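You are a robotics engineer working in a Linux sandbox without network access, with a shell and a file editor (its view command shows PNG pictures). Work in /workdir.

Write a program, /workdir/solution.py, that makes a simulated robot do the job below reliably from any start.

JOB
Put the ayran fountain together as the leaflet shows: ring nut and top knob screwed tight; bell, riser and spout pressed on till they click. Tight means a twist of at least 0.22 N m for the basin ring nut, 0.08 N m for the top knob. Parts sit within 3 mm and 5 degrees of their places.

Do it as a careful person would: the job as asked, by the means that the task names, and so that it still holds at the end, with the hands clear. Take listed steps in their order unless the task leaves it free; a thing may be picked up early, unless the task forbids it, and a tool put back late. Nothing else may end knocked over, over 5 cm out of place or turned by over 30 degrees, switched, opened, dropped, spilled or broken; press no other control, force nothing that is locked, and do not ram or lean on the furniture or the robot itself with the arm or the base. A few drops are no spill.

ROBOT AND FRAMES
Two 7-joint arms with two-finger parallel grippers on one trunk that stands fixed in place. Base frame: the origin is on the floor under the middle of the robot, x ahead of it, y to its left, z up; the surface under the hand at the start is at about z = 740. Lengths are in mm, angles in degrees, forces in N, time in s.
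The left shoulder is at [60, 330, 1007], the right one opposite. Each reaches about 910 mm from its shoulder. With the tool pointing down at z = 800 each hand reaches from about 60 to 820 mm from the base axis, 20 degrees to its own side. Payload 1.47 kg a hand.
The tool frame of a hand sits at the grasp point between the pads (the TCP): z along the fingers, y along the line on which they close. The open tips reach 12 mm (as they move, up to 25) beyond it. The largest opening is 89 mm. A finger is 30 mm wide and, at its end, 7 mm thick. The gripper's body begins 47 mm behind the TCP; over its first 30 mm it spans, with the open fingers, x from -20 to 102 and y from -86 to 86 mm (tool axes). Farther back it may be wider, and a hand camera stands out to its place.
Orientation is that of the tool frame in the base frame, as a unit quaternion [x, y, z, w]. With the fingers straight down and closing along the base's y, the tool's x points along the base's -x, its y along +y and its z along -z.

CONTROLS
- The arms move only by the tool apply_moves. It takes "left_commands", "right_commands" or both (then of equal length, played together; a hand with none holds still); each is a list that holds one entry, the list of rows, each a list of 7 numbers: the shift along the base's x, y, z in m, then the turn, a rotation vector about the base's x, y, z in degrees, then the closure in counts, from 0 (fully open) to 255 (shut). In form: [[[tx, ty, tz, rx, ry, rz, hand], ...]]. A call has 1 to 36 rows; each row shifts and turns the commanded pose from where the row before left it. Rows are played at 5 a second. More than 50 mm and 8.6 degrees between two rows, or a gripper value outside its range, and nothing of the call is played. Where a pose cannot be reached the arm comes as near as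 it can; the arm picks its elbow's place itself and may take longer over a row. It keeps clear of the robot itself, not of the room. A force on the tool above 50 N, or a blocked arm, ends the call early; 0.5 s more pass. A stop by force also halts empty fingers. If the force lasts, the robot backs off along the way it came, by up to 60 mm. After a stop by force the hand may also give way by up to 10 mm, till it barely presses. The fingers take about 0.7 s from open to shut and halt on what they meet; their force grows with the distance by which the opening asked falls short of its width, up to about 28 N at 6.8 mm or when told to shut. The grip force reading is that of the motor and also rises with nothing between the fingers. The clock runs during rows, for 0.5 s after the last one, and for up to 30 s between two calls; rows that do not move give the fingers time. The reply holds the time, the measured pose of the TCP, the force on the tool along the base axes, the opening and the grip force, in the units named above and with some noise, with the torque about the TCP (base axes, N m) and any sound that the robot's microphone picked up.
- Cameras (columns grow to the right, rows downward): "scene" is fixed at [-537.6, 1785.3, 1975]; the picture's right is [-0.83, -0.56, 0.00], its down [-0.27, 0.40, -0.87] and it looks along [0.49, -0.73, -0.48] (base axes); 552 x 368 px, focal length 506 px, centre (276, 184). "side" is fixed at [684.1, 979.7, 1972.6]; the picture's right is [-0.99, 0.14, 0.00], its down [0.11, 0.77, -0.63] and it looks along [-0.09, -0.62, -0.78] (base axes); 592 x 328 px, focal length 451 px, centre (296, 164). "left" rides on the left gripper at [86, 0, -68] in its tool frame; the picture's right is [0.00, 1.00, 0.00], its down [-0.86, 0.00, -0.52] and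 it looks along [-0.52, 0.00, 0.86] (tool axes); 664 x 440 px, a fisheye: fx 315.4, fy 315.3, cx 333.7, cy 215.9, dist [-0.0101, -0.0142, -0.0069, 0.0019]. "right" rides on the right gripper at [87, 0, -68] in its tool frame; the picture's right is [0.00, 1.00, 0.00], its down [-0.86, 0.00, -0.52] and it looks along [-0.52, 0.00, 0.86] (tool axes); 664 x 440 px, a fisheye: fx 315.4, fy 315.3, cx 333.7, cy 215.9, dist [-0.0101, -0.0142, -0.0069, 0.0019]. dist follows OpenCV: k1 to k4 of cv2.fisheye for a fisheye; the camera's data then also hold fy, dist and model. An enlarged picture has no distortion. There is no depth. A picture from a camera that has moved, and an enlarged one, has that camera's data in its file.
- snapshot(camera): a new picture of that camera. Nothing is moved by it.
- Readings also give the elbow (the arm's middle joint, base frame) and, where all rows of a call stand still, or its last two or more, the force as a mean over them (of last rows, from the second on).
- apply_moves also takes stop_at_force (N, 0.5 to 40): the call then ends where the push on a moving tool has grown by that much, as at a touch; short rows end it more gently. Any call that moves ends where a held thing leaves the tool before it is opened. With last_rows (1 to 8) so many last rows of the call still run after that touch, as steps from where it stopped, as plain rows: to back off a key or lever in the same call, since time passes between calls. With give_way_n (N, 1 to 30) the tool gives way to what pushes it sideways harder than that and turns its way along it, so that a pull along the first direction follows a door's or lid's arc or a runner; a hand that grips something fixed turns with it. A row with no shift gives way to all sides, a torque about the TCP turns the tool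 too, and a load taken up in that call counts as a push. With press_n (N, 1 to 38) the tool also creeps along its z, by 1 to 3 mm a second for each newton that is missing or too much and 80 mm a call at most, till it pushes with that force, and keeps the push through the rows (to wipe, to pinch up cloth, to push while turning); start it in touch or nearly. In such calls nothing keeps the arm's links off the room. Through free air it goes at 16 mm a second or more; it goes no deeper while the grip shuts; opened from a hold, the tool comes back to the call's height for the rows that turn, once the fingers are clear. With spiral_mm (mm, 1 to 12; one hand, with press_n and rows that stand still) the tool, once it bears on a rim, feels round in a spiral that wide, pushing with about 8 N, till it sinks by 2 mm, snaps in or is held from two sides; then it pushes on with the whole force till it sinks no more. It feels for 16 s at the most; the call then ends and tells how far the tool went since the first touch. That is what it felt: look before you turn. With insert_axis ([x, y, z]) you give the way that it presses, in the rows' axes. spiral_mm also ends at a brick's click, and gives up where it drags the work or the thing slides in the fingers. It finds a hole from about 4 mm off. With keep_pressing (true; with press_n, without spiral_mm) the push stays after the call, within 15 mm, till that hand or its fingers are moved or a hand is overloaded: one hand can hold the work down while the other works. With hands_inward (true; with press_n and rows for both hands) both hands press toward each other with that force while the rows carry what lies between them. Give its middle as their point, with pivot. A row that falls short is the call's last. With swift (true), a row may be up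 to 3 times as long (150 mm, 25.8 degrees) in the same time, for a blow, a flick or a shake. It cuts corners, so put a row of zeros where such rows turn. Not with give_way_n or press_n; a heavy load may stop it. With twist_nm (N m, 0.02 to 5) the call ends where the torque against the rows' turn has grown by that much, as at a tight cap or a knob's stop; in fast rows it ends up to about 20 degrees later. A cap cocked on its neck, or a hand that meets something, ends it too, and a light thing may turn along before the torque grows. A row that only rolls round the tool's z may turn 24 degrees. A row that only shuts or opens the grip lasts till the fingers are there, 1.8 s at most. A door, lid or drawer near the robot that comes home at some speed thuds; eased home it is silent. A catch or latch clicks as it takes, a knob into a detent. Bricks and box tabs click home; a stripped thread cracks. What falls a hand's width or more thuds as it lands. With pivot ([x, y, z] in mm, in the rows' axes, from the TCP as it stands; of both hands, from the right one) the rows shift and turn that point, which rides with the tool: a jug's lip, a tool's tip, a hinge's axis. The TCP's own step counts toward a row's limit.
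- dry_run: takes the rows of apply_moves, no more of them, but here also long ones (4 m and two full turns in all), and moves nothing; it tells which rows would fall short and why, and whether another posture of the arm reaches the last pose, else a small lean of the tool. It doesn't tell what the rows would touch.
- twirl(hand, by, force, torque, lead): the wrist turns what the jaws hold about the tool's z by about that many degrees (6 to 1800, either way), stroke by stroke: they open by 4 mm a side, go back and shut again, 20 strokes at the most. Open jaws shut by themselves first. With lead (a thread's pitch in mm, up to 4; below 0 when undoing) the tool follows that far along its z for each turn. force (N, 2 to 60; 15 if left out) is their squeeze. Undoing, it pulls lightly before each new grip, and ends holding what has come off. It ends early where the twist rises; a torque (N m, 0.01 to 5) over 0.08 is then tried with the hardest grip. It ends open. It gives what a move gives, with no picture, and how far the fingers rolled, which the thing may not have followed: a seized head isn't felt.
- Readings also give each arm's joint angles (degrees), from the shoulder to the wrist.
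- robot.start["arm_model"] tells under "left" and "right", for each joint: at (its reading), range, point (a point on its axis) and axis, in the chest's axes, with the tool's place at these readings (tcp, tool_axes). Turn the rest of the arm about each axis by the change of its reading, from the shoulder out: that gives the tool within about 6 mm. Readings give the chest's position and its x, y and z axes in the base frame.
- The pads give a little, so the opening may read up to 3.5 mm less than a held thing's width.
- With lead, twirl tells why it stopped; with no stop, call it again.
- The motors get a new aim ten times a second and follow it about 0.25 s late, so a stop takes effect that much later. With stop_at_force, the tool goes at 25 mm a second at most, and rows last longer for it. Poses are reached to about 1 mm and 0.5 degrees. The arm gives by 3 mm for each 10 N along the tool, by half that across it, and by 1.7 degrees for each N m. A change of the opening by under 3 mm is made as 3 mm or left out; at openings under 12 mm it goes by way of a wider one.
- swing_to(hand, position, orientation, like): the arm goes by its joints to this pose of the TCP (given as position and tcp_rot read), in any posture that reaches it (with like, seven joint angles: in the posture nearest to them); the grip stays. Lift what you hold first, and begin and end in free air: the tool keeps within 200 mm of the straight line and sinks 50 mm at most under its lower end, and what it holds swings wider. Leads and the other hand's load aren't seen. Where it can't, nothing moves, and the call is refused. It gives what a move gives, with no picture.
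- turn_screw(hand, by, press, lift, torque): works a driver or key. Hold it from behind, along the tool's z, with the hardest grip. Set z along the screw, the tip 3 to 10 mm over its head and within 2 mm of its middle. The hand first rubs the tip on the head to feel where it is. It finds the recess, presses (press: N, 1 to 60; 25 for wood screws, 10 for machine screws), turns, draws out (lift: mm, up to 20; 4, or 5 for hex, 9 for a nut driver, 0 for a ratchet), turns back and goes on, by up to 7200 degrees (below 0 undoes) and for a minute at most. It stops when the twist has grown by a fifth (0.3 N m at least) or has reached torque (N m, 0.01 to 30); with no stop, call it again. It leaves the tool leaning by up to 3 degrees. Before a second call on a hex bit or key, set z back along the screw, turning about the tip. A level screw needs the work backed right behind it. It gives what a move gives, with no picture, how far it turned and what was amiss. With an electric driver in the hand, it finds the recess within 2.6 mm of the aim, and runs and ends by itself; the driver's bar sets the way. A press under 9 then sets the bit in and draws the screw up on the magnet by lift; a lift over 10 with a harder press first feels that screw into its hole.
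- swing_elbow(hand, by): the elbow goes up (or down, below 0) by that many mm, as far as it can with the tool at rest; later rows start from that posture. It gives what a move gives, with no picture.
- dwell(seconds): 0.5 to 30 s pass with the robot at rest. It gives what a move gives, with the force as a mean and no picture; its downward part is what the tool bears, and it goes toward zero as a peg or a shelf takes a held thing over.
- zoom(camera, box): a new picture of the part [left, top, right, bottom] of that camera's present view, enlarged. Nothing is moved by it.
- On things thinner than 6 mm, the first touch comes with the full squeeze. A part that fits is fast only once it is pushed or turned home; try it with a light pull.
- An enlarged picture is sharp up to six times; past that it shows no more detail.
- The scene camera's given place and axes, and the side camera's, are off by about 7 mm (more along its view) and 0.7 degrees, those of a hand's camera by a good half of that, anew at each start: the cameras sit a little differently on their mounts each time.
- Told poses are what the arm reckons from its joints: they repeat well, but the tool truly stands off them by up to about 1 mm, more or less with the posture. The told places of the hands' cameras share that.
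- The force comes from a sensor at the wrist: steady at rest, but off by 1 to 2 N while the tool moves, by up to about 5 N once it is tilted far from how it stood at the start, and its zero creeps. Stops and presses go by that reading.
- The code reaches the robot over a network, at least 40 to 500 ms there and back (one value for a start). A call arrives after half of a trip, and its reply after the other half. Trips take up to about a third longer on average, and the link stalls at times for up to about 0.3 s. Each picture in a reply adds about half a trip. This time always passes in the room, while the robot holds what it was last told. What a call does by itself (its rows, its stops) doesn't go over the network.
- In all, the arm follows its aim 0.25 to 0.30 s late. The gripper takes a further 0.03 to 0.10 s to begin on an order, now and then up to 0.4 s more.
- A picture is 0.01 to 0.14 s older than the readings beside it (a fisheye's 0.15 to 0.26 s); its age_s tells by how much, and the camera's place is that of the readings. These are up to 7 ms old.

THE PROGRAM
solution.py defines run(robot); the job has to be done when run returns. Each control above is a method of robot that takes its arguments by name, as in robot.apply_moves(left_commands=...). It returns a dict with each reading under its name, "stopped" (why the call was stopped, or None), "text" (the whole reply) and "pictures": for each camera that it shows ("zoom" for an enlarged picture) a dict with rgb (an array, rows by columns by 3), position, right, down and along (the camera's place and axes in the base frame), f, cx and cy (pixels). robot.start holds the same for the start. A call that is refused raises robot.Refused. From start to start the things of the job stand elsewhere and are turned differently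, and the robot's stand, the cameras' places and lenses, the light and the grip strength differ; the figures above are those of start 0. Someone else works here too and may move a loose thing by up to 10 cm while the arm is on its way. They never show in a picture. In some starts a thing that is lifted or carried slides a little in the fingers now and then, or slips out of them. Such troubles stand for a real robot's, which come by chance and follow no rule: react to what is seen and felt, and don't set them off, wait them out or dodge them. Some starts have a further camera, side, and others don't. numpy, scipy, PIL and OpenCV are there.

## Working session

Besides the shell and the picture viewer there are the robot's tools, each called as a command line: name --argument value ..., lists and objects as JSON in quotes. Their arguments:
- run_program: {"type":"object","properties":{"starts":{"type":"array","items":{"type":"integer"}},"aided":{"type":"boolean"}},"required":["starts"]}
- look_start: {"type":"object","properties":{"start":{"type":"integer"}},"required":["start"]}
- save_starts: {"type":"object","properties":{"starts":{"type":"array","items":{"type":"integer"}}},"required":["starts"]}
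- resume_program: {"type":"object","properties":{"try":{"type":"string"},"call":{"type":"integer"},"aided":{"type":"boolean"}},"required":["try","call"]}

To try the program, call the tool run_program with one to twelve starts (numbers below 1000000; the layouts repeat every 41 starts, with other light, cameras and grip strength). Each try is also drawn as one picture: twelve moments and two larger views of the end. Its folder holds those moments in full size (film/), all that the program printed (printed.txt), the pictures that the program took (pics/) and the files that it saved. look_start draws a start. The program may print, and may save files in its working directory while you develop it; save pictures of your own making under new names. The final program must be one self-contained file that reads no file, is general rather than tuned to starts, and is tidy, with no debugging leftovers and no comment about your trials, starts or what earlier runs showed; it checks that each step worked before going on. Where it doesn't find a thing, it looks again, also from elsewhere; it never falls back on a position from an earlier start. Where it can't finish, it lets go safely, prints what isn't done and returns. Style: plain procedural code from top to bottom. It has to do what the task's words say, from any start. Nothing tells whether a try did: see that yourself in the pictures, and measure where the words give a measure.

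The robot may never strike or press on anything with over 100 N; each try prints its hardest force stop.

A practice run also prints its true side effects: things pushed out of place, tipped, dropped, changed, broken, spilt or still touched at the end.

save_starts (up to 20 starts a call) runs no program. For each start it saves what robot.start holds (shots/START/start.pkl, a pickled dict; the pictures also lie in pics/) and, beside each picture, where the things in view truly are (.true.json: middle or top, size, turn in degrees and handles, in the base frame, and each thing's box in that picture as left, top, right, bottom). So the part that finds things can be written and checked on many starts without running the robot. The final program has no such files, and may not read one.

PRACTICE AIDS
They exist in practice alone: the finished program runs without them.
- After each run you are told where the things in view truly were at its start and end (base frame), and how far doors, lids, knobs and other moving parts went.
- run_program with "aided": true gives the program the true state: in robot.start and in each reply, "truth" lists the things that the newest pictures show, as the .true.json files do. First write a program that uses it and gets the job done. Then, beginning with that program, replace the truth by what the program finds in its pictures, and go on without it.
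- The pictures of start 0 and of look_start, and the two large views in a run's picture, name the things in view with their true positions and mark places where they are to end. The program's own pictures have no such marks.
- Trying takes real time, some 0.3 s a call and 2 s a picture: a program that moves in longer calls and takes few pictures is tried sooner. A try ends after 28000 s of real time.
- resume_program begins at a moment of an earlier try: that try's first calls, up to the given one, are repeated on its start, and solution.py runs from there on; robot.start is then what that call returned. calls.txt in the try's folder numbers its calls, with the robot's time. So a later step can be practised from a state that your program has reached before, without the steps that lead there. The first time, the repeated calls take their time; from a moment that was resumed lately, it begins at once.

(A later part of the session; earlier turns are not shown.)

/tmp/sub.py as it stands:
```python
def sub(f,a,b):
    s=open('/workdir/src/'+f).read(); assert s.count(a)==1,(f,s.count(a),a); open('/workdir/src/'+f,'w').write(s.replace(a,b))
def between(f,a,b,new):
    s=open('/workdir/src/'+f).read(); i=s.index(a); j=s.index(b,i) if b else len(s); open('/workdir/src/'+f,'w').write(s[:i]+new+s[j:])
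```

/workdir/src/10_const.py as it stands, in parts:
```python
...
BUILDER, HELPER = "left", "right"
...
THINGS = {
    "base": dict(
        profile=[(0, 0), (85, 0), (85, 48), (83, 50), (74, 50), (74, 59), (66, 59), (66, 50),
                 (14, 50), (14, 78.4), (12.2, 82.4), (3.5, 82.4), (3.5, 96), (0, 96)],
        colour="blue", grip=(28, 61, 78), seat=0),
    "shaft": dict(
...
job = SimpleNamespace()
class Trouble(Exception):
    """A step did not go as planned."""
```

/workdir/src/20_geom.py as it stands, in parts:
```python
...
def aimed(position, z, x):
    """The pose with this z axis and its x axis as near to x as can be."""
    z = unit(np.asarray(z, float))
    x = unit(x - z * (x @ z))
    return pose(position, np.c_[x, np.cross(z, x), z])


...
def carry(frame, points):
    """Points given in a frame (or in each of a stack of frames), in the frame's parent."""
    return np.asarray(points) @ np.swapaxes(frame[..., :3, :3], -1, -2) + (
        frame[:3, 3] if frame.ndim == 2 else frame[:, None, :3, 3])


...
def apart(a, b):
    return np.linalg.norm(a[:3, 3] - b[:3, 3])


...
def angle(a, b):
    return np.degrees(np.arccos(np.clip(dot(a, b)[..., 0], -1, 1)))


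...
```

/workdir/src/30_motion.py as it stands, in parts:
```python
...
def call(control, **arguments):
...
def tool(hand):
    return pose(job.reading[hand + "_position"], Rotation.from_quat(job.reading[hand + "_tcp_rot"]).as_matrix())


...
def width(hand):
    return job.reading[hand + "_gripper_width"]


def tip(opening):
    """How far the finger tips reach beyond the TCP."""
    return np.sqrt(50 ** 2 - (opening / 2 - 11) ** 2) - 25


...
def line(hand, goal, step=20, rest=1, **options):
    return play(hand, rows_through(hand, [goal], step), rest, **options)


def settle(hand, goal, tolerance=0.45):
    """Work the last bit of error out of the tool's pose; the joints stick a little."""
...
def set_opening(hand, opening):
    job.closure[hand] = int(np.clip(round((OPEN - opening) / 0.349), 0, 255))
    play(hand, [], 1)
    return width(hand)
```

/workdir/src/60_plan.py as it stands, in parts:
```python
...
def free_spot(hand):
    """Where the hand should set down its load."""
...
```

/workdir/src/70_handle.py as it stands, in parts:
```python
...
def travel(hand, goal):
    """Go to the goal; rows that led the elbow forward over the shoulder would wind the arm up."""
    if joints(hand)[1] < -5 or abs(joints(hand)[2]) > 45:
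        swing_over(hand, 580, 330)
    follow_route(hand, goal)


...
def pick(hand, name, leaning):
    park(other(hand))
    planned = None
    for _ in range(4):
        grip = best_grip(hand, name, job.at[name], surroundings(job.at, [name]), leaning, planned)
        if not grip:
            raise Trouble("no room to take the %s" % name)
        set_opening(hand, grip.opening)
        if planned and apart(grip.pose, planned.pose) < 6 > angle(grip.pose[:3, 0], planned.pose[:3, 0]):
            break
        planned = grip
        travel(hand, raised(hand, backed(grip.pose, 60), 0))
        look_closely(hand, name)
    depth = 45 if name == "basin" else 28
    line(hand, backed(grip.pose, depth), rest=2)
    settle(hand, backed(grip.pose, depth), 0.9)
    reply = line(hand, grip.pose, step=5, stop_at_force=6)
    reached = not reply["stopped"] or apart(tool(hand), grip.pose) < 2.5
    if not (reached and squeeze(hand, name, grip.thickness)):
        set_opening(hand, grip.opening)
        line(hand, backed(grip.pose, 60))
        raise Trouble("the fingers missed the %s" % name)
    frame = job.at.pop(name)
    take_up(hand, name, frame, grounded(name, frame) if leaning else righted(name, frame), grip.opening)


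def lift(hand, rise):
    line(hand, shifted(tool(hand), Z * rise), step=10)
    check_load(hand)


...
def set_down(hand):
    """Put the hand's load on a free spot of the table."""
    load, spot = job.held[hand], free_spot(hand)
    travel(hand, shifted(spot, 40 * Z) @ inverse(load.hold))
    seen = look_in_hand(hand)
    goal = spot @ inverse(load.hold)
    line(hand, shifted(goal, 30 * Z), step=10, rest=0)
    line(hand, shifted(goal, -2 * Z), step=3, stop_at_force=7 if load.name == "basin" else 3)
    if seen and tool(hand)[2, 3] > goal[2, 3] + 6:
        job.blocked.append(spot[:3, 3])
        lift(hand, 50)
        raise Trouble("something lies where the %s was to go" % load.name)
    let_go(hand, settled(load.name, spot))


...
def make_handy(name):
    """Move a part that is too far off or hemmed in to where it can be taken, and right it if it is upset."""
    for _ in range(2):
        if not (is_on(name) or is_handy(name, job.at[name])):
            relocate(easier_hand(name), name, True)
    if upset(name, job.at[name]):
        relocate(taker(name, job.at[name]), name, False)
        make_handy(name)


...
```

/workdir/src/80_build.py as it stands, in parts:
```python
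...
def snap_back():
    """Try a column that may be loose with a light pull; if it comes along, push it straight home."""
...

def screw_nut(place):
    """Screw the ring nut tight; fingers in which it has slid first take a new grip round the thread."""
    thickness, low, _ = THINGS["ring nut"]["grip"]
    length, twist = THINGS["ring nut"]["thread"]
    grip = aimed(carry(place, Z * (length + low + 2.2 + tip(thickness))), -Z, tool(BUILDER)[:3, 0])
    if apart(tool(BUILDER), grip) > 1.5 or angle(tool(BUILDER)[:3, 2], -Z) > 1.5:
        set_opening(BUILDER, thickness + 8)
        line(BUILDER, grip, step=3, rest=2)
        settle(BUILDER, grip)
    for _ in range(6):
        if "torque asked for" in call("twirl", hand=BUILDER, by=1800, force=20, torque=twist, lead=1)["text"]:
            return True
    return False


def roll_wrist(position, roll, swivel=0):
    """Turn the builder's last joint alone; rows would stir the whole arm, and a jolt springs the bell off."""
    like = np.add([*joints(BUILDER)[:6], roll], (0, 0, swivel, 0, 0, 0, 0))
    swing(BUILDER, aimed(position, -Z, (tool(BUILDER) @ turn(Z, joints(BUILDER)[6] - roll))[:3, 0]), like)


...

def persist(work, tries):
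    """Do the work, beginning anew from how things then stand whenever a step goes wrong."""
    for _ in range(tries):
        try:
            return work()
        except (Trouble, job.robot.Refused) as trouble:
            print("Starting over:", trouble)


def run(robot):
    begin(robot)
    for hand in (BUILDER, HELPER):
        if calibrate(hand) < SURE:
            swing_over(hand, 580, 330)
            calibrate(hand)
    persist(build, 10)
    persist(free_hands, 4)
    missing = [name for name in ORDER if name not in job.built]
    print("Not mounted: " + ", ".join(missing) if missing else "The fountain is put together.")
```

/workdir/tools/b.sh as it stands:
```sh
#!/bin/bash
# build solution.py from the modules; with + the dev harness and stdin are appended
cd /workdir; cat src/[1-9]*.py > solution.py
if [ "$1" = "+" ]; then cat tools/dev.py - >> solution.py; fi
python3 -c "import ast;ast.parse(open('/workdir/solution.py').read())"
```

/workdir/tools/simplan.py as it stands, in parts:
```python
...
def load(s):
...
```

```bash
cd /workdir; grep -n "twirl" runs/050_start8/log.txt | cut -c1-420; for d in runs/041_*; do echo $d; grep -h -B1 "twirl" $d/log.txt | cut -c1-330 | sed 's/{[^}]*}//' ; done | cut -c1-300
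```

```text
84:280 t622 twirl l {'by': 1800, 'force': 20, 'torque': 0.3, 'lead': 1}  [363.5, -18.2, 836.6] F [0.2, -0.2, 0.2] T [0.03, 0.03, 0.0] w 63.9 g 0.0 J [-16, 22, 67, 128, -30, 46, -175] E [199, 319, 1270] | fingers rolled: 1100.0 / strokes: 7
85:281 t684 twirl l {'by': 1800, 'force': 20, 'torque': 0.3, 'lead': 1}  [363.9, -18.1, 838.6] F [0.4, -0.5, 0.0] T [0.06, 0.06, -0.01] w 63.6 g 0.2 J [-17, 23, 68, 128, -31, 46, -176] E [199, 322, 1270] | fingers rolled: 900.0 / strokes: 6
86:282 t718 twirl l {'by': 1800, 'force': 20, 'torque': 0.3, 'lead': 1}  [364.6, -19.7, 849.4] F [0.6, -0.4, 0.2] T [0.02, 0.09, -0.07] w 8.0 g 27.9 J [11, 10, 39, 129, -10, 42, -11] E [142, 281, 1289] | fingers rolled: 180.0 / strokes: 2 / stopped: the grip shut on nothing
87:283 t767 twirl l {'by': 1800, 'force': 20, 'torque': 0.3, 'lead': 1}  [364.0, -17.8, 851.8] F [0.5, -0.3, 0.2] T [0.03, 0.08, -0.01] w 14.8 g 0.1 J [3, 10, 47, 129, -12, 43, -59] E [147, 288, 1289] | fingers rolled: 568.0 / strokes: 6 / stopped: the twist at the wrist rose to the torque asked for
runs/041_start115
ABOVE 5.6
150 t352 twirl l   [619.6, 64.5, 831.9] F [0.2, 0.6, 0.9] T [-0.07, 0.01, 0.0] w 61.6 g 0.1 J [-4, 45, 41, 86, -32, 62, -167] E [297, 314, 1186] | fingers rolled: 1080.0 / strokes: 7
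151 t415 twirl l   [618.6, 65.2, 829.9] F [-0.2, 0.6, 0.9] T [-0.08, -0.04, 0.0] w 61.6 g 0.1 J [-3, 44, 39, 87, -30, 60, -159] E [294, 310, 1190] | fingers rolled: 890.0 / strokes: 6
152 t449 twirl l   [619.2, 64.2, 830.3] F [-0.2, 0.4, 0.6] T [-0.04, -0.05, 0.01] w 62.0 g 0.1 J [18, 38, 10, 87, -8, 56, -14] E [267, 253, 1207] | fingers rolled: 183.0 / strokes: 4 / stopped: the twist at the wrist rose to the torque asked for
runs/041_start47
ABOVE 5.5
224 t449 twirl l   [640.2, 103.3, 835.4] F [0.0, -0.4, 0.3] T [0.06, 0.0, 0.0] w 63.9 g 0.1 J [-7, 45, 39, 85, -31, 62, -167] E [297, 326, 1187] | fingers rolled: 1090.0 / strokes: 7
225 t511 twirl l   [639.3, 103.0, 835.8] F [-0.1, -0.2, 0.5] T [0.03, -0.01, 0.0] w 63.9 g 0.2 J [-6, 44, 38, 85, -28, 61, -159] E [295, 324, 1190] | fingers rolled: 890.0 / strokes: 6
226 t545 twirl l   [640.4, 102.6, 836.2] F [-0.1, -0.1, 0.4] T [0.03, -0.02, 0.0] w 63.6 g 0.1 J [16, 37, 6, 87, -4, 56, -3] E [269, 263, 1208] | fingers rolled: 184.0 / strokes: 4 / stopped: the twist at the wrist rose to the torque asked for
runs/041_start50
ABOVE 6.0
154 t408 twirl l   [614.0, 36.0, 833.8] F [0.7, 0.6, 0.3] T [-0.09, 0.12, 0.0] w 63.2 g 0.1 J [-1, 46, 41, 84, -32, 62, -166] E [299, 301, 1182] | fingers rolled: 1080.0 / strokes: 7
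155 t471 twirl l   [614.1, 35.2, 831.2] F [0.7, 0.5, 0.1] T [-0.09, 0.12, -0.01] w 63.2 g 0.1 J [0, 45, 39, 84, -30, 61, -157] E [298, 297, 1183] | fingers rolled: 890.0 / strokes: 6
156 t506 twirl l   [614.3, 35.8, 831.3] F [0.7, 0.5, 0.3] T [-0.09, 0.11, 0.01] w 61.5 g 0.0 J [21, 39, 9, 85, -7, 57, -8] E [267, 242, 1202] | fingers rolled: 183.0 / strokes: 4 / stopped: the twist at the wrist rose to the torque asked for
runs/041_start54
ABOVE 5.9
137 t294 twirl l   [578.7, -14.6, 832.1] F [0.4, 0.1, -0.1] T [-0.02, 0.07, 0.01] w 63.2 g 0.0 J [4, 45, 40, 85, -32, 62, -158] E [293, 279, 1185] | head pan, tilt: [-3.2, 51.4] / fingers rolled: 1080.0 / strokes: 7
138 t356 twirl l   [578.5, -14.3, 829.9] F [0.6, 0.4, -0.1] T [-0.05, 0.1, 0.01] w 62.8 g 0.1 J [4, 46, 40, 84, -32, 62, -158] E [294, 278, 1183] | head pan, tilt: [-3.2, 51.4] / fingers rolled: 900.0 / strokes: 6
139 t389 twirl l   [578.6, -14.1, 829.7] F [0.7, 0.2, 0.0] T [-0.02, 0.12, 0.02] w 62.0 g 0.1 J [25, 38, 11, 86, -8, 57, -8] E [257, 226, 1204] | head pan, tilt: [-3.2, 51.4] / fingers rolled: 183.0 / strokes: 4 / stopped: the twist at the wrist rose to the torque asked for
runs/041_start57
ABOVE 5.3
139 t343 twirl l   [644.4, 99.1, 832.0] F [0.2, -0.1, 0.2] T [0.02, 0.02, 0.02] w 63.6 g 0.1 J [-6, 46, 39, 83, -31, 62, -166] E [301, 323, 1181] | fingers rolled: 1090.0 / strokes: 7
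140 t404 twirl l   [644.8, 99.9, 829.3] F [0.2, -0.3, -0.5] T [0.04, 0.03, 0.0] w 63.3 g 0.0 J [-5, 45, 37, 84, -29, 60, -158] E [299, 320, 1185] | fingers rolled: 890.0 / strokes: 6
141 t438 twirl l   [644.7, 99.3, 829.8] F [0.3, -0.2, -0.1] T [0.03, 0.04, 0.0] w 62.9 g 0.1 J [16, 39, 8, 85, -6, 56, -11] E [274, 262, 1202] | fingers rolled: 182.0 / strokes: 4 / stopped: the twist at the wrist rose to the torque asked for
runs/041_start61
ABOVE 6.1
136 t302 twirl l   [675.1, 201.2, 833.0] F [0.2, 0.0, 0.3] T [0.0, 0.03, 0.0] w 64.0 g 0.1 J [-14, 44, 35, 85, -27, 59, -159] E [294, 358, 1189] | fingers rolled: 1070.0 / strokes: 7
137 t363 twirl l   [675.4, 200.5, 831.1] F [0.2, -0.3, 0.5] T [0.04, 0.02, 0.0] w 64.0 g 0.1 J [-13, 44, 34, 84, -28, 61, -159] E [296, 354, 1187] | fingers rolled: 900.0 / strokes: 6
138 t398 twirl l   [674.4, 200.8, 831.4] F [0.1, -0.3, 0.4] T [0.06, 0.01, 0.0] w 64.0 g 0.1 J [7, 38, 7, 86, -6, 56, -21] E [280, 297, 1205] | fingers rolled: 183.0 / strokes: 4 / stopped: the twist at the wrist rose to the torque asked for
runs/041_start67
ABOVE 5.8
149 t325 twirl l   [464.3, 19.6, 833.1] F [-0.3, 0.1, 0.1] T [-0.01, -0.03, 0.01] w 62.9 g 0.1 J [-8, 26, 49, 118, -26, 47, -175] E [222, 314, 1256] | head pan, tilt: [-1.6, 53.3] / fingers rolled: 1100.0 / strokes: 7
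150 t387 twirl l   [464.6, 19.0, 829.8] F [-0.5, -0.1, 0.3] T [0.02, -0.06, 0.01] w 61.4 g 0.1 J [-8, 27, 49, 117, -27, 48, -174] E [226, 313, 1253] | head pan, tilt: [-1.6, 53.3] / fingers rolled: 900.0 / strokes: 6
151 t412 twirl l   [464.0, 19.7, 829.2] F [-0.3, -0.2, 0.0] T [0.04, -0.04, 0.01] w 61.4 g 0.1 J [2, 22, 37, 118, -19, 46, -114] E [208, 292, 1262] | head pan, tilt: [-1.6, 53.3] / fingers rolled: 133.0 / strokes: 3 / stopped: the twist at the wrist rose to the torque asked for
runs/041_start70
ABOVE 5.6
170 t382 twirl l   [640.5, 89.4, 831.8] F [-0.3, 0.1, -0.7] T [-0.02, -0.03, 0.0] w 62.8 g 0.1 J [-5, 45, 38, 84, -30, 61, -162] E [299, 319, 1184] | fingers rolled: 1070.0 / strokes: 7
171 t445 twirl l   [640.2, 89.7, 830.3] F [-0.3, 0.1, -0.4] T [-0.02, -0.02, -0.02] w 61.5 g 0.1 J [-5, 45, 38, 84, -30, 61, -162] E [299, 318, 1183] | fingers rolled: 900.0 / strokes: 6
172 t479 twirl l   [640.6, 89.6, 829.9] F [0.0, 0.3, -0.4] T [-0.05, 0.01, -0.01] w 61.5 g 0.0 J [16, 40, 9, 84, -8, 58, -18] E [276, 260, 1200] | fingers rolled: 182.0 / strokes: 4 / stopped: the twist at the wrist rose to the torque asked for
runs/041_start78
ABOVE 5.8
263 t579 twirl l   [548.1, 105.2, 833.6] F [0.3, -0.5, 0.2] T [0.08, 0.05, -0.01] w 63.6 g 0.0 J [-19, 32, 48, 110, -30, 52, -175] E [246, 351, 1239] | fingers rolled: 1090.0 / strokes: 7
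264 t642 twirl l   [548.7, 104.8, 831.3] F [-0.5, -0.5, 0.1] T [0.09, -0.07, 0.0] w 63.6 g 0.0 J [-19, 32, 50, 110, -31, 52, -175] E [249, 354, 1236] | fingers rolled: 900.0 / strokes: 6
265 t675 twirl l   [548.3, 105.7, 831.5] F [-0.4, -0.2, 0.0] T [0.03, -0.06, 0.01] w 64.0 g 0.0 J [10, 23, 16, 111, -8, 47, -8] E [216, 289, 1257] | fingers rolled: 172.0 / strokes: 4 / stopped: the twist at the wrist rose to the torque asked for
runs/041_start81
ABOVE 5.5
130 t305 twirl l   [650.6, 148.3, 830.8] F [0.4, -0.2, -0.9] T [0.04, 0.06, -0.01] w 61.6 g 0.1 J [-12, 44, 39, 87, -30, 61, -162] E [294, 345, 1190] | fingers rolled: 1080.0 / strokes: 7
131 t367 twirl l   [650.4, 148.6, 828.5] F [0.7, -0.2, -1.2] T [0.03, 0.11, -0.01] w 61.6 g 0.1 J [-11, 43, 37, 87, -29, 60, -162] E [293, 342, 1192] | fingers rolled: 900.0 / strokes: 6
132 t400 twirl l   [649.9, 148.9, 829.0] F [0.5, -0.2, -0.9] T [0.02, 0.08, -0.01] w 61.6 g 0.2 J [12, 37, 7, 88, -6, 56, -12] E [273, 279, 1208] | fingers rolled: 183.0 / strokes: 4 / stopped: the twist at the wrist rose to the torque asked for
runs/041_start84
ABOVE 4.9
274 t579 twirl l   [629.9, 73.7, 833.8] F [-0.4, -0.4, -0.5] T [0.04, -0.04, 0.02] w 64.0 g 0.0 J [-4, 45, 39, 85, -31, 61, -159] E [297, 315, 1186] | head pan, tilt: [2.9, 49.9] / fingers rolled: 1070.0 / strokes: 7
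275 t642 twirl l   [629.3, 73.9, 832.2] F [-0.4, -0.4, -0.4] T [0.04, -0.04, 0.02] w 64.0 g 0.0 J [-4, 45, 39, 85, -30, 61, -160] E [297, 314, 1187] | head pan, tilt: [2.9, 49.9] / fingers rolled: 900.0 / strokes: 6
276 t676 twirl l   [630.1, 73.2, 832.8] F [-0.3, -0.1, -0.5] T [0.01, -0.03, 0.02] w 64.0 g 0.1 J [16, 38, 10, 86, -8, 56, -18] E [270, 258, 1205] | head pan, tilt: [2.9, 49.9] / fingers rolled: 183.0 / strokes: 4 / stopped: the twist at the wrist rose to the torque asked for
runs/041_start85
ABOVE 6.0
159 t366 twirl l   [607.6, 49.2, 831.8] F [-0.4, 0.6, -0.3] T [-0.08, -0.08, 0.0] w 64.0 g 0.0 J [-4, 44, 42, 88, -31, 60, -165] E [294, 313, 1191] | fingers rolled: 1080.0 / strokes: 7
160 t430 twirl l   [608.1, 49.2, 830.5] F [-0.4, 0.3, -0.7] T [-0.05, -0.07, 0.0] w 63.7 g 0.0 J [-4, 44, 41, 88, -31, 60, -166] E [294, 313, 1190] | fingers rolled: 900.0 / strokes: 6
161 t464 twirl l   [607.6, 49.1, 830.7] F [-0.1, 0.3, -0.9] T [-0.04, -0.03, 0.0] w 63.7 g 0.0 J [18, 36, 12, 90, -8, 54, -17] E [262, 254, 1212] | fingers rolled: 183.0 / strokes: 4 / stopped: the twist at the wrist rose to the torque asked for
```

```bash
cd /workdir; sed -n 70,95p runs/050_start8/log.txt | cut -c1-260; for d in runs/041_start47 runs/041_start67 runs/041_start81 runs/041_start84; do grep -B6 -m1 "twirl" $d/log.txt | cut -c1-220 | sed 's/{[^}]*}//'; grep -A8 -m1 "torque asked" $d/log.txt | grep FIT; done
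```

```text
269 t543 apply l  23 [346.6, -0.2, 886.4] F [0.4, -0.4, -0.1] T [0.06, 0.07, -0.01] w 42.8 g 27.9 J [39, 0, 10, 131, 0, 49, 4] E [95, 290, 1300] | 
270 FIT look_in_hand ['ring nut'] 0.82 at [346.3   0.  859.9] moved [-0.  -0.   0.1] [0.1 0.3 0. ]
270 FIT look_in_hand ['ring nut'] 0.83 at [346.3   0.  859.8] moved [-0.1 -0.   0.1] [ 0.2  0.2 -0. ]
271 FIT look_at_host ['base'] 0.75 at [364.3 -17.6 739.7] moved [ 0.5  0.7 -0.3] [-0. -0. -0.]
272 t546 apply l  4 [364.6, -17.7, 873.3] F [0.3, -0.2, 0.3] T [0.03, 0.03, -0.02] w 42.8 g 27.3 J [39, 6, 10, 126, -1, 48, 5] E [118, 272, 1293] | 
273 t548 apply l {'stop_at_force': 5} 7 [364.8, -18.4, 853.5] F [0.3, -0.2, 0.0] T [0.04, 0.05, -0.01] w 42.8 g 27.8 J [39, 8, 10, 128, -2, 45, 5] E [126, 265, 1290] | 
274 t549 apply l  3 [364.3, -17.7, 853.4] F [0.3, -0.2, 0.0] T [0.03, 0.03, -0.02] w 42.8 g 27.9 J [39, 8, 10, 128, -2, 45, 5] E [125, 266, 1290] | 
>> lower ring nut call 274
275 t553 apply l {'stop_at_force': 5} 15 [364.5, -18.0, 833.7] F [0.2, -0.1, 0.0] T [0.02, 0.03, -0.02] w 42.8 g 27.8 J [39, 10, 10, 129, -2, 42, 5] E [134, 259, 1286] | 
ABOVE 4.7
276 t554 apply l  1 [364.5, -18.1, 833.8] F [0.4, -0.2, 0.3] T [0.03, 0.05, -0.02] w 50.8 g 0.0 J [39, 10, 10, 129, -2, 42, 5] E [134, 259, 1286] | 
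277 t555 apply l  3 [364.1, -17.0, 836.0] F [0.2, -0.2, 0.1] T [0.02, 0.03, -0.02] w 50.8 g 0.0 J [39, 10, 10, 129, -3, 41, 6] E [132, 261, 1287] | 
278 t556 apply l  3 [364.5, -17.3, 834.8] F [0.1, -0.4, 0.2] T [0.05, 0.02, -0.02] w 50.8 g 0.1 J [39, 10, 10, 129, -2, 42, 5] E [133, 259, 1287] | 
279 t558 apply l  3 [364.4, -17.3, 835.7] F [0.0, -0.2, 0.2] T [0.02, 0.0, -0.02] w 50.8 g 0.0 J [39, 10, 10, 129, -2, 42, 5] E [133, 260, 1287] | 
280 t622 twirl l {'by': 1800, 'force': 20, 'torque': 0.3, 'lead': 1}  [363.5, -18.2, 836.6] F [0.2, -0.2, 0.2] T [0.03, 0.03, 0.0] w 63.9 g 0.0 J [-16, 22, 67, 128, -30, 46, -175] E [199, 319, 1270] | fingers rolled: 1100.0 / strokes: 7
281 t684 twirl l {'by': 1800, 'force': 20, 'torque': 0.3, 'lead': 1}  [363.9, -18.1, 838.6] F [0.4, -0.5, 0.0] T [0.06, 0.06, -0.01] w 63.6 g 0.2 J [-17, 23, 68, 128, -31, 46, -176] E [199, 322, 1270] | fingers rolled: 900.0 / strokes: 6
282 t718 twirl l {'by': 1800, 'force': 20, 'torque': 0.3, 'lead': 1}  [364.6, -19.7, 849.4] F [0.6, -0.4, 0.2] T [0.02, 0.09, -0.07] w 8.0 g 27.9 J [11, 10, 39, 129, -10, 42, -11] E [142, 281, 1289] | fingers rolled: 180.0 / strokes: 2 / stopped: the grip shut
283 t767 twirl l {'by': 1800, 'force': 20, 'torque': 0.3, 'lead': 1}  [364.0, -17.8, 851.8] F [0.5, -0.3, 0.2] T [0.03, 0.08, -0.01] w 14.8 g 0.1 J [3, 10, 47, 129, -12, 43, -59] E [147, 288, 1289] | fingers rolled: 568.0 / strokes: 6 / stopped: the twist at t
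284 t768 apply l  1 [364.0, -17.8, 851.8] F [0.4, -0.5, 0.1] T [0.08, 0.07, 0.0] w 63.2 g 0.1 J [3, 10, 47, 129, -12, 43, -59] E [147, 288, 1289] | 
285 t770 apply l  8 [362.8, -16.9, 916.5] F [0.5, -0.2, 0.1] T [0.02, 0.08, -0.01] w 63.2 g 0.2 J [0, 1, 49, 125, -2, 53, -66] E [100, 290, 1299] | 
>> check_seat ring nut call 285
286 FIT check_seat ['ring nut'] 0.91 at [364.5 -18.3 802.3] moved [  0.2  -0.7 -12.2] [-0.6  0.2  0. ]
TRUE ring nut [364.0, -18.0, 810.0] yaw -104.0 tilt 180 [802.0, 818.0]
{'name': 'basin ring nut', 'centre': [364.0, -18.0, 810.0], 'size': [43.0, 43.0, 16.0], 'yaw': -104.0, 'tilt': 180, 'foot_top_z': [802.0, 818.0]}
220 t380 apply l  7 [639.6, 102.1, 854.0] F [0.1, -0.2, 0.1] T [0.03, 0.01, 0.0] w 42.8 g 28.0 J [14, 37, 10, 85, -7, 60, 11] E [268, 270, 1211] | 
221 t381 apply l  3 [639.5, 103.3, 854.8] F [-0.4, -0.5, 0.5] T [0.08, -0.06, -0.01] w 42.8 g 27.4 J [14, 37, 10, 84, -7, 60, 10] E [269, 270, 1210] | 
222 t382 apply l  3 [639.8, 102.8, 853.9] F [0.3, -0.2, 0.1] T [0.03, 0.05, 0.0] w 42.8 g 27.2 J [14, 37, 10, 84, -7, 60, 11] E [269, 270, 1210] | 
>> lower ring nut call 222
223 t386 apply l  15 [639.3, 102.8, 835.5] F [-0.2, -0.5, 0.2] T [0.06, 0.01, 0.0] w 42.8 g 28.2 J [14, 38, 10, 86, -8, 58, 11] E [273, 269, 1206] | stopped in row 15 (left hand): TOUCH
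ABOVE 5.5
224 t449 twirl l   [640.2, 103.3, 835.4] F [0.0, -0.4, 0.3] T [0.06, 0.0, 0.0] w 63.9 g 0.1 J [-7, 45, 39, 85, -31, 62, -167] E [297, 326, 1187] | fingers rolled: 1090.0
229 FIT check_seat ['ring nut'] 0.84 at [640.3 102.8 801.4] moved [  0.4   0.  -13.1] [-0.2 -0.6  0. ]
145 FIT look_at_host ['base'] 0.81 at [463.9  19.7 739.5] moved [-0.7 -1.  -0.5] [-0. -0. -0.]
146 t255 apply l  4 [463.3, 19.6, 874.8] F [-0.4, 0.2, -0.3] T [-0.03, -0.05, 0.0] w 42.2 g 28.0 J [24, 14, 15, 116, -5, 51, 11] E [165, 269, 1279] | head pan, tilt: [-1.6, 53.3]
147 t257 apply l  7 [463.3, 20.1, 854.1] F [-0.5, 0.1, -0.3] T [-0.02, -0.07, 0.01] w 42.2 g 28.7 J [21, 16, 18, 117, -7, 48, 12] E [176, 269, 1274] | head pan, tilt: [-1.6, 53.3]
>> lower ring nut call 147
148 t260 apply l  15 [463.0, 20.0, 836.0] F [-1.3, 0.4, 0.1] T [0.02, -0.03, 0.01] w 42.2 g 27.7 J [21, 18, 18, 118, -8, 46, 13] E [184, 266, 1270] | head pan, tilt: [-1.6, 53.3]
ABOVE 5.8
149 t325 twirl l   [464.3, 19.6, 833.1] F [-0.3, 0.1, 0.1] T [-0.01, -0.03, 0.01] w 62.9 g 0.1 J [-8, 26, 49, 118, -26, 47, -175] E [222, 314, 1256] | head pan, tilt: [-
154 FIT check_seat ['ring nut'] 0.87 at [464.   19.8 801.3] moved [  0.1   0.  -13.2] [ 0.   0.5 -0. ]
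126 FIT look_at_host ['base'] 0.77 at [649.7 149.  739.2] moved [-0.3  0.8 -0.8] [ 0. -0. -0.]
127 t234 apply l  4 [649.8, 149.3, 874.1] F [0.3, -0.3, -0.9] T [0.05, 0.04, -0.02] w 42.0 g 27.5 J [5, 34, 15, 86, -9, 61, 7] E [264, 298, 1221] | 
128 t236 apply l  7 [650.5, 148.8, 853.0] F [0.0, -0.4, -1.1] T [0.06, 0.01, -0.01] w 42.0 g 27.4 J [5, 36, 15, 88, -10, 58, 8] E [270, 297, 1215] | 
>> lower ring nut call 128
129 t239 apply l  15 [649.7, 149.2, 834.6] F [-0.2, 0.0, -1.0] T [0.08, 0.03, -0.02] w 42.0 g 27.9 J [6, 37, 15, 89, -10, 56, 8] E [274, 296, 1211] | stopped in row 15 (left hand): TOUCH
ABOVE 5.5
130 t305 twirl l   [650.6, 148.3, 830.8] F [0.4, -0.2, -0.9] T [0.04, 0.06, -0.01] w 61.6 g 0.1 J [-12, 44, 39, 87, -30, 61, -162] E [294, 345, 1190] | fingers rolled: 1
135 FIT check_seat ['ring nut'] 0.86 at [649.6 149.4 801.2] moved [ -0.    0.4 -13.3] [ 0.2 -0.1 -0. ]
270 FIT look_at_host ['base'] 0.73 at [629.9  73.6 738.8] moved [-1.9 -3.6 -1.2] [ 0. -0. -0.]
271 t506 apply l  4 [630.3, 73.0, 875.0] F [-0.2, -0.1, -0.5] T [0.0, -0.01, 0.02] w 42.8 g 27.6 J [13, 36, 15, 83, -10, 62, 0] E [264, 268, 1215] | head pan, tilt: [2.9, 49.9]
272 t508 apply l  7 [630.4, 72.9, 854.4] F [-0.1, -0.5, -0.5] T [0.06, 0.0, 0.02] w 42.8 g 27.6 J [13, 37, 14, 85, -11, 59, 0] E [269, 267, 1210] | head pan, tilt: [2.9, 49.9]
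>> lower ring nut call 272
273 t512 apply l  15 [630.2, 73.5, 835.2] F [0.0, -0.1, -0.2] T [0.03, 0.03, 0.01] w 42.8 g 27.5 J [14, 38, 14, 86, -11, 57, 1] E [273, 266, 1204] | head pan, tilt: [2.9, 49.9] / stopped in row 15 (le
ABOVE 4.9
274 t579 twirl l   [629.9, 73.7, 833.8] F [-0.4, -0.4, -0.5] T [0.04, -0.04, 0.02] w 64.0 g 0.0 J [-4, 45, 39, 85, -31, 61, -159] E [297, 315, 1186] | head pan, tilt: [2
279 FIT check_seat ['ring nut'] 0.78 at [630.1  73.8 800.9] moved [  0.3   0.2 -13.6] [-0.3 -0.7 -0. ]
```

```bash
cd /workdir; cat > /tmp/e.py <<'EOF'
exec(open('/tmp/sub.py').read())
between('80_build.py','def screw_nut(place):','def roll_wrist(','''def screw_nut(place):
    """Screw the ring nut tight; the tool creeps up it, so it is set right again before each run of strokes."""
    thickness, low, _ = THINGS["ring nut"]["grip"]
    length, twist = THINGS["ring nut"]["thread"]
    for thread_left in (length, length / 2, 0, 0, 0, 0):
        grip = aimed(carry(place, Z * (thread_left + low + 2.2 + tip(thickness))), -Z, tool(BUILDER)[:3, 0])
        if apart(tool(BUILDER), grip) > 1.5 or angle(tool(BUILDER)[:3, 2], -Z) > 1.5:
            set_opening(BUILDER, thickness + 12)
            line(BUILDER, grip, step=3, rest=2, stop_at_force=8)
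            settle(BUILDER, grip)
        twirled = call("twirl", hand=BUILDER, by=1800, force=20, torque=twist, lead=1)
        if "torque asked for" in twirled["text"] and width(BUILDER) > thickness:
            return True
    return False


''')
sub('80_build.py','''    for _ in range(2):
        if job.loose:
            snap_back()''','''    for _ in range(4):
        if job.loose:
            snap_back()''')
between('80_build.py','def persist(work, tries):','def run(robot):','''def persist(work, tries):
    """Do the work, beginning anew from how things then stand, till it has gone wrong so often at the same part."""
    setbacks = []
    while setbacks.count(len(job.built)) < tries:
        try:
            return work()
        except (Trouble, job.robot.Refused) as trouble:
            print("Starting over:", trouble)
            setbacks.append(len(job.built))


''')
sub('80_build.py','persist(build, 10)','persist(build, 8)')
sub('70_handle.py','''    load, spot = job.held[hand], free_spot(hand)
    travel(''','''    load, spot = job.held[hand], free_spot(hand)
    job.blocked.append(spot[:3, 3])
    travel(''')
sub('70_handle.py','''        job.blocked.append(spot[:3, 3])
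        lift(hand, 50)
        raise Trouble("something lies where the %s was to go" % load.name)
''','''        lift(hand, 50)
        raise Trouble("something lies where the %s was to go" % load.name)
    job.blocked.pop()
''')
sub('70_handle.py','"""Put the hand\'s load on a free spot of the table."""','"""Put the hand\'s load on a free spot of the table; a spot where that fails is not tried again."""')
EOF
cat /tmp/sub.py; python3 /tmp/e.py; grep -n "def screw_nut" -A16 src/80_build.py | head -30; grep -n "def persist" -A22 src/80_build.py; tools/b.sh + </dev/null
```

```text
def sub(f,a,b):
    s=open('/workdir/src/'+f).read(); assert s.count(a)==1,(f,s.count(a),a); open('/workdir/src/'+f,'w').write(s.replace(a,b))
def between(f,a,b,new):
    s=open('/workdir/src/'+f).read(); i=s.index(a); j=s.index(b,i) if b else len(s); open('/workdir/src/'+f,'w').write(s[:i]+new+s[j:])
130:def screw_nut(place):
131-    """Screw the ring nut tight; the tool creeps up it, so it is set right again before each run of strokes."""
132-    thickness, low, _ = THINGS["ring nut"]["grip"]
133-    length, twist = THINGS["ring nut"]["thread"]
134-    for thread_left in (length, length / 2, 0, 0, 0, 0):
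135-        grip = aimed(carry(place, Z * (thread_left + low + 2.2 + tip(thickness))), -Z, tool(BUILDER)[:3, 0])
136-        if apart(tool(BUILDER), grip) > 1.5 or angle(tool(BUILDER)[:3, 2], -Z) > 1.5:
137-            set_opening(BUILDER, thickness + 12)
138-            line(BUILDER, grip, step=3, rest=2, stop_at_force=8)
139-            settle(BUILDER, grip)
140-        twirled = call("twirl", hand=BUILDER, by=1800, force=20, torque=twist, lead=1)
141-        if "torque asked for" in twirled["text"] and width(BUILDER) > thickness:
142-            return True
143-    return False
144-
145-
146-def roll_wrist(position, roll, swivel=0):
281:def persist(work, tries):
282-    """Do the work, beginning anew from how things then stand, till it has gone wrong so often at the same part."""
283-    setbacks = []
284-    while setbacks.count(len(job.built)) < tries:
285-        try:
286-            return work()
287-        except (Trouble, job.robot.Refused) as trouble:
288-            print("Starting over:", trouble)
289-            setbacks.append(len(job.built))
290-
291-
292-def run(robot):
293-    begin(robot)
294-    for hand in (BUILDER, HELPER):
295-        if calibrate(hand) < SURE:
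296-            swing_over(hand, 580, 330)
297-            calibrate(hand)
298-    persist(build, 8)
299-    persist(free_hands, 4)
300-    missing = [name for name in ORDER if name not in job.built]
301-    print("Not mounted: " + ", ".join(missing) if missing else "The fountain is put together.")
```

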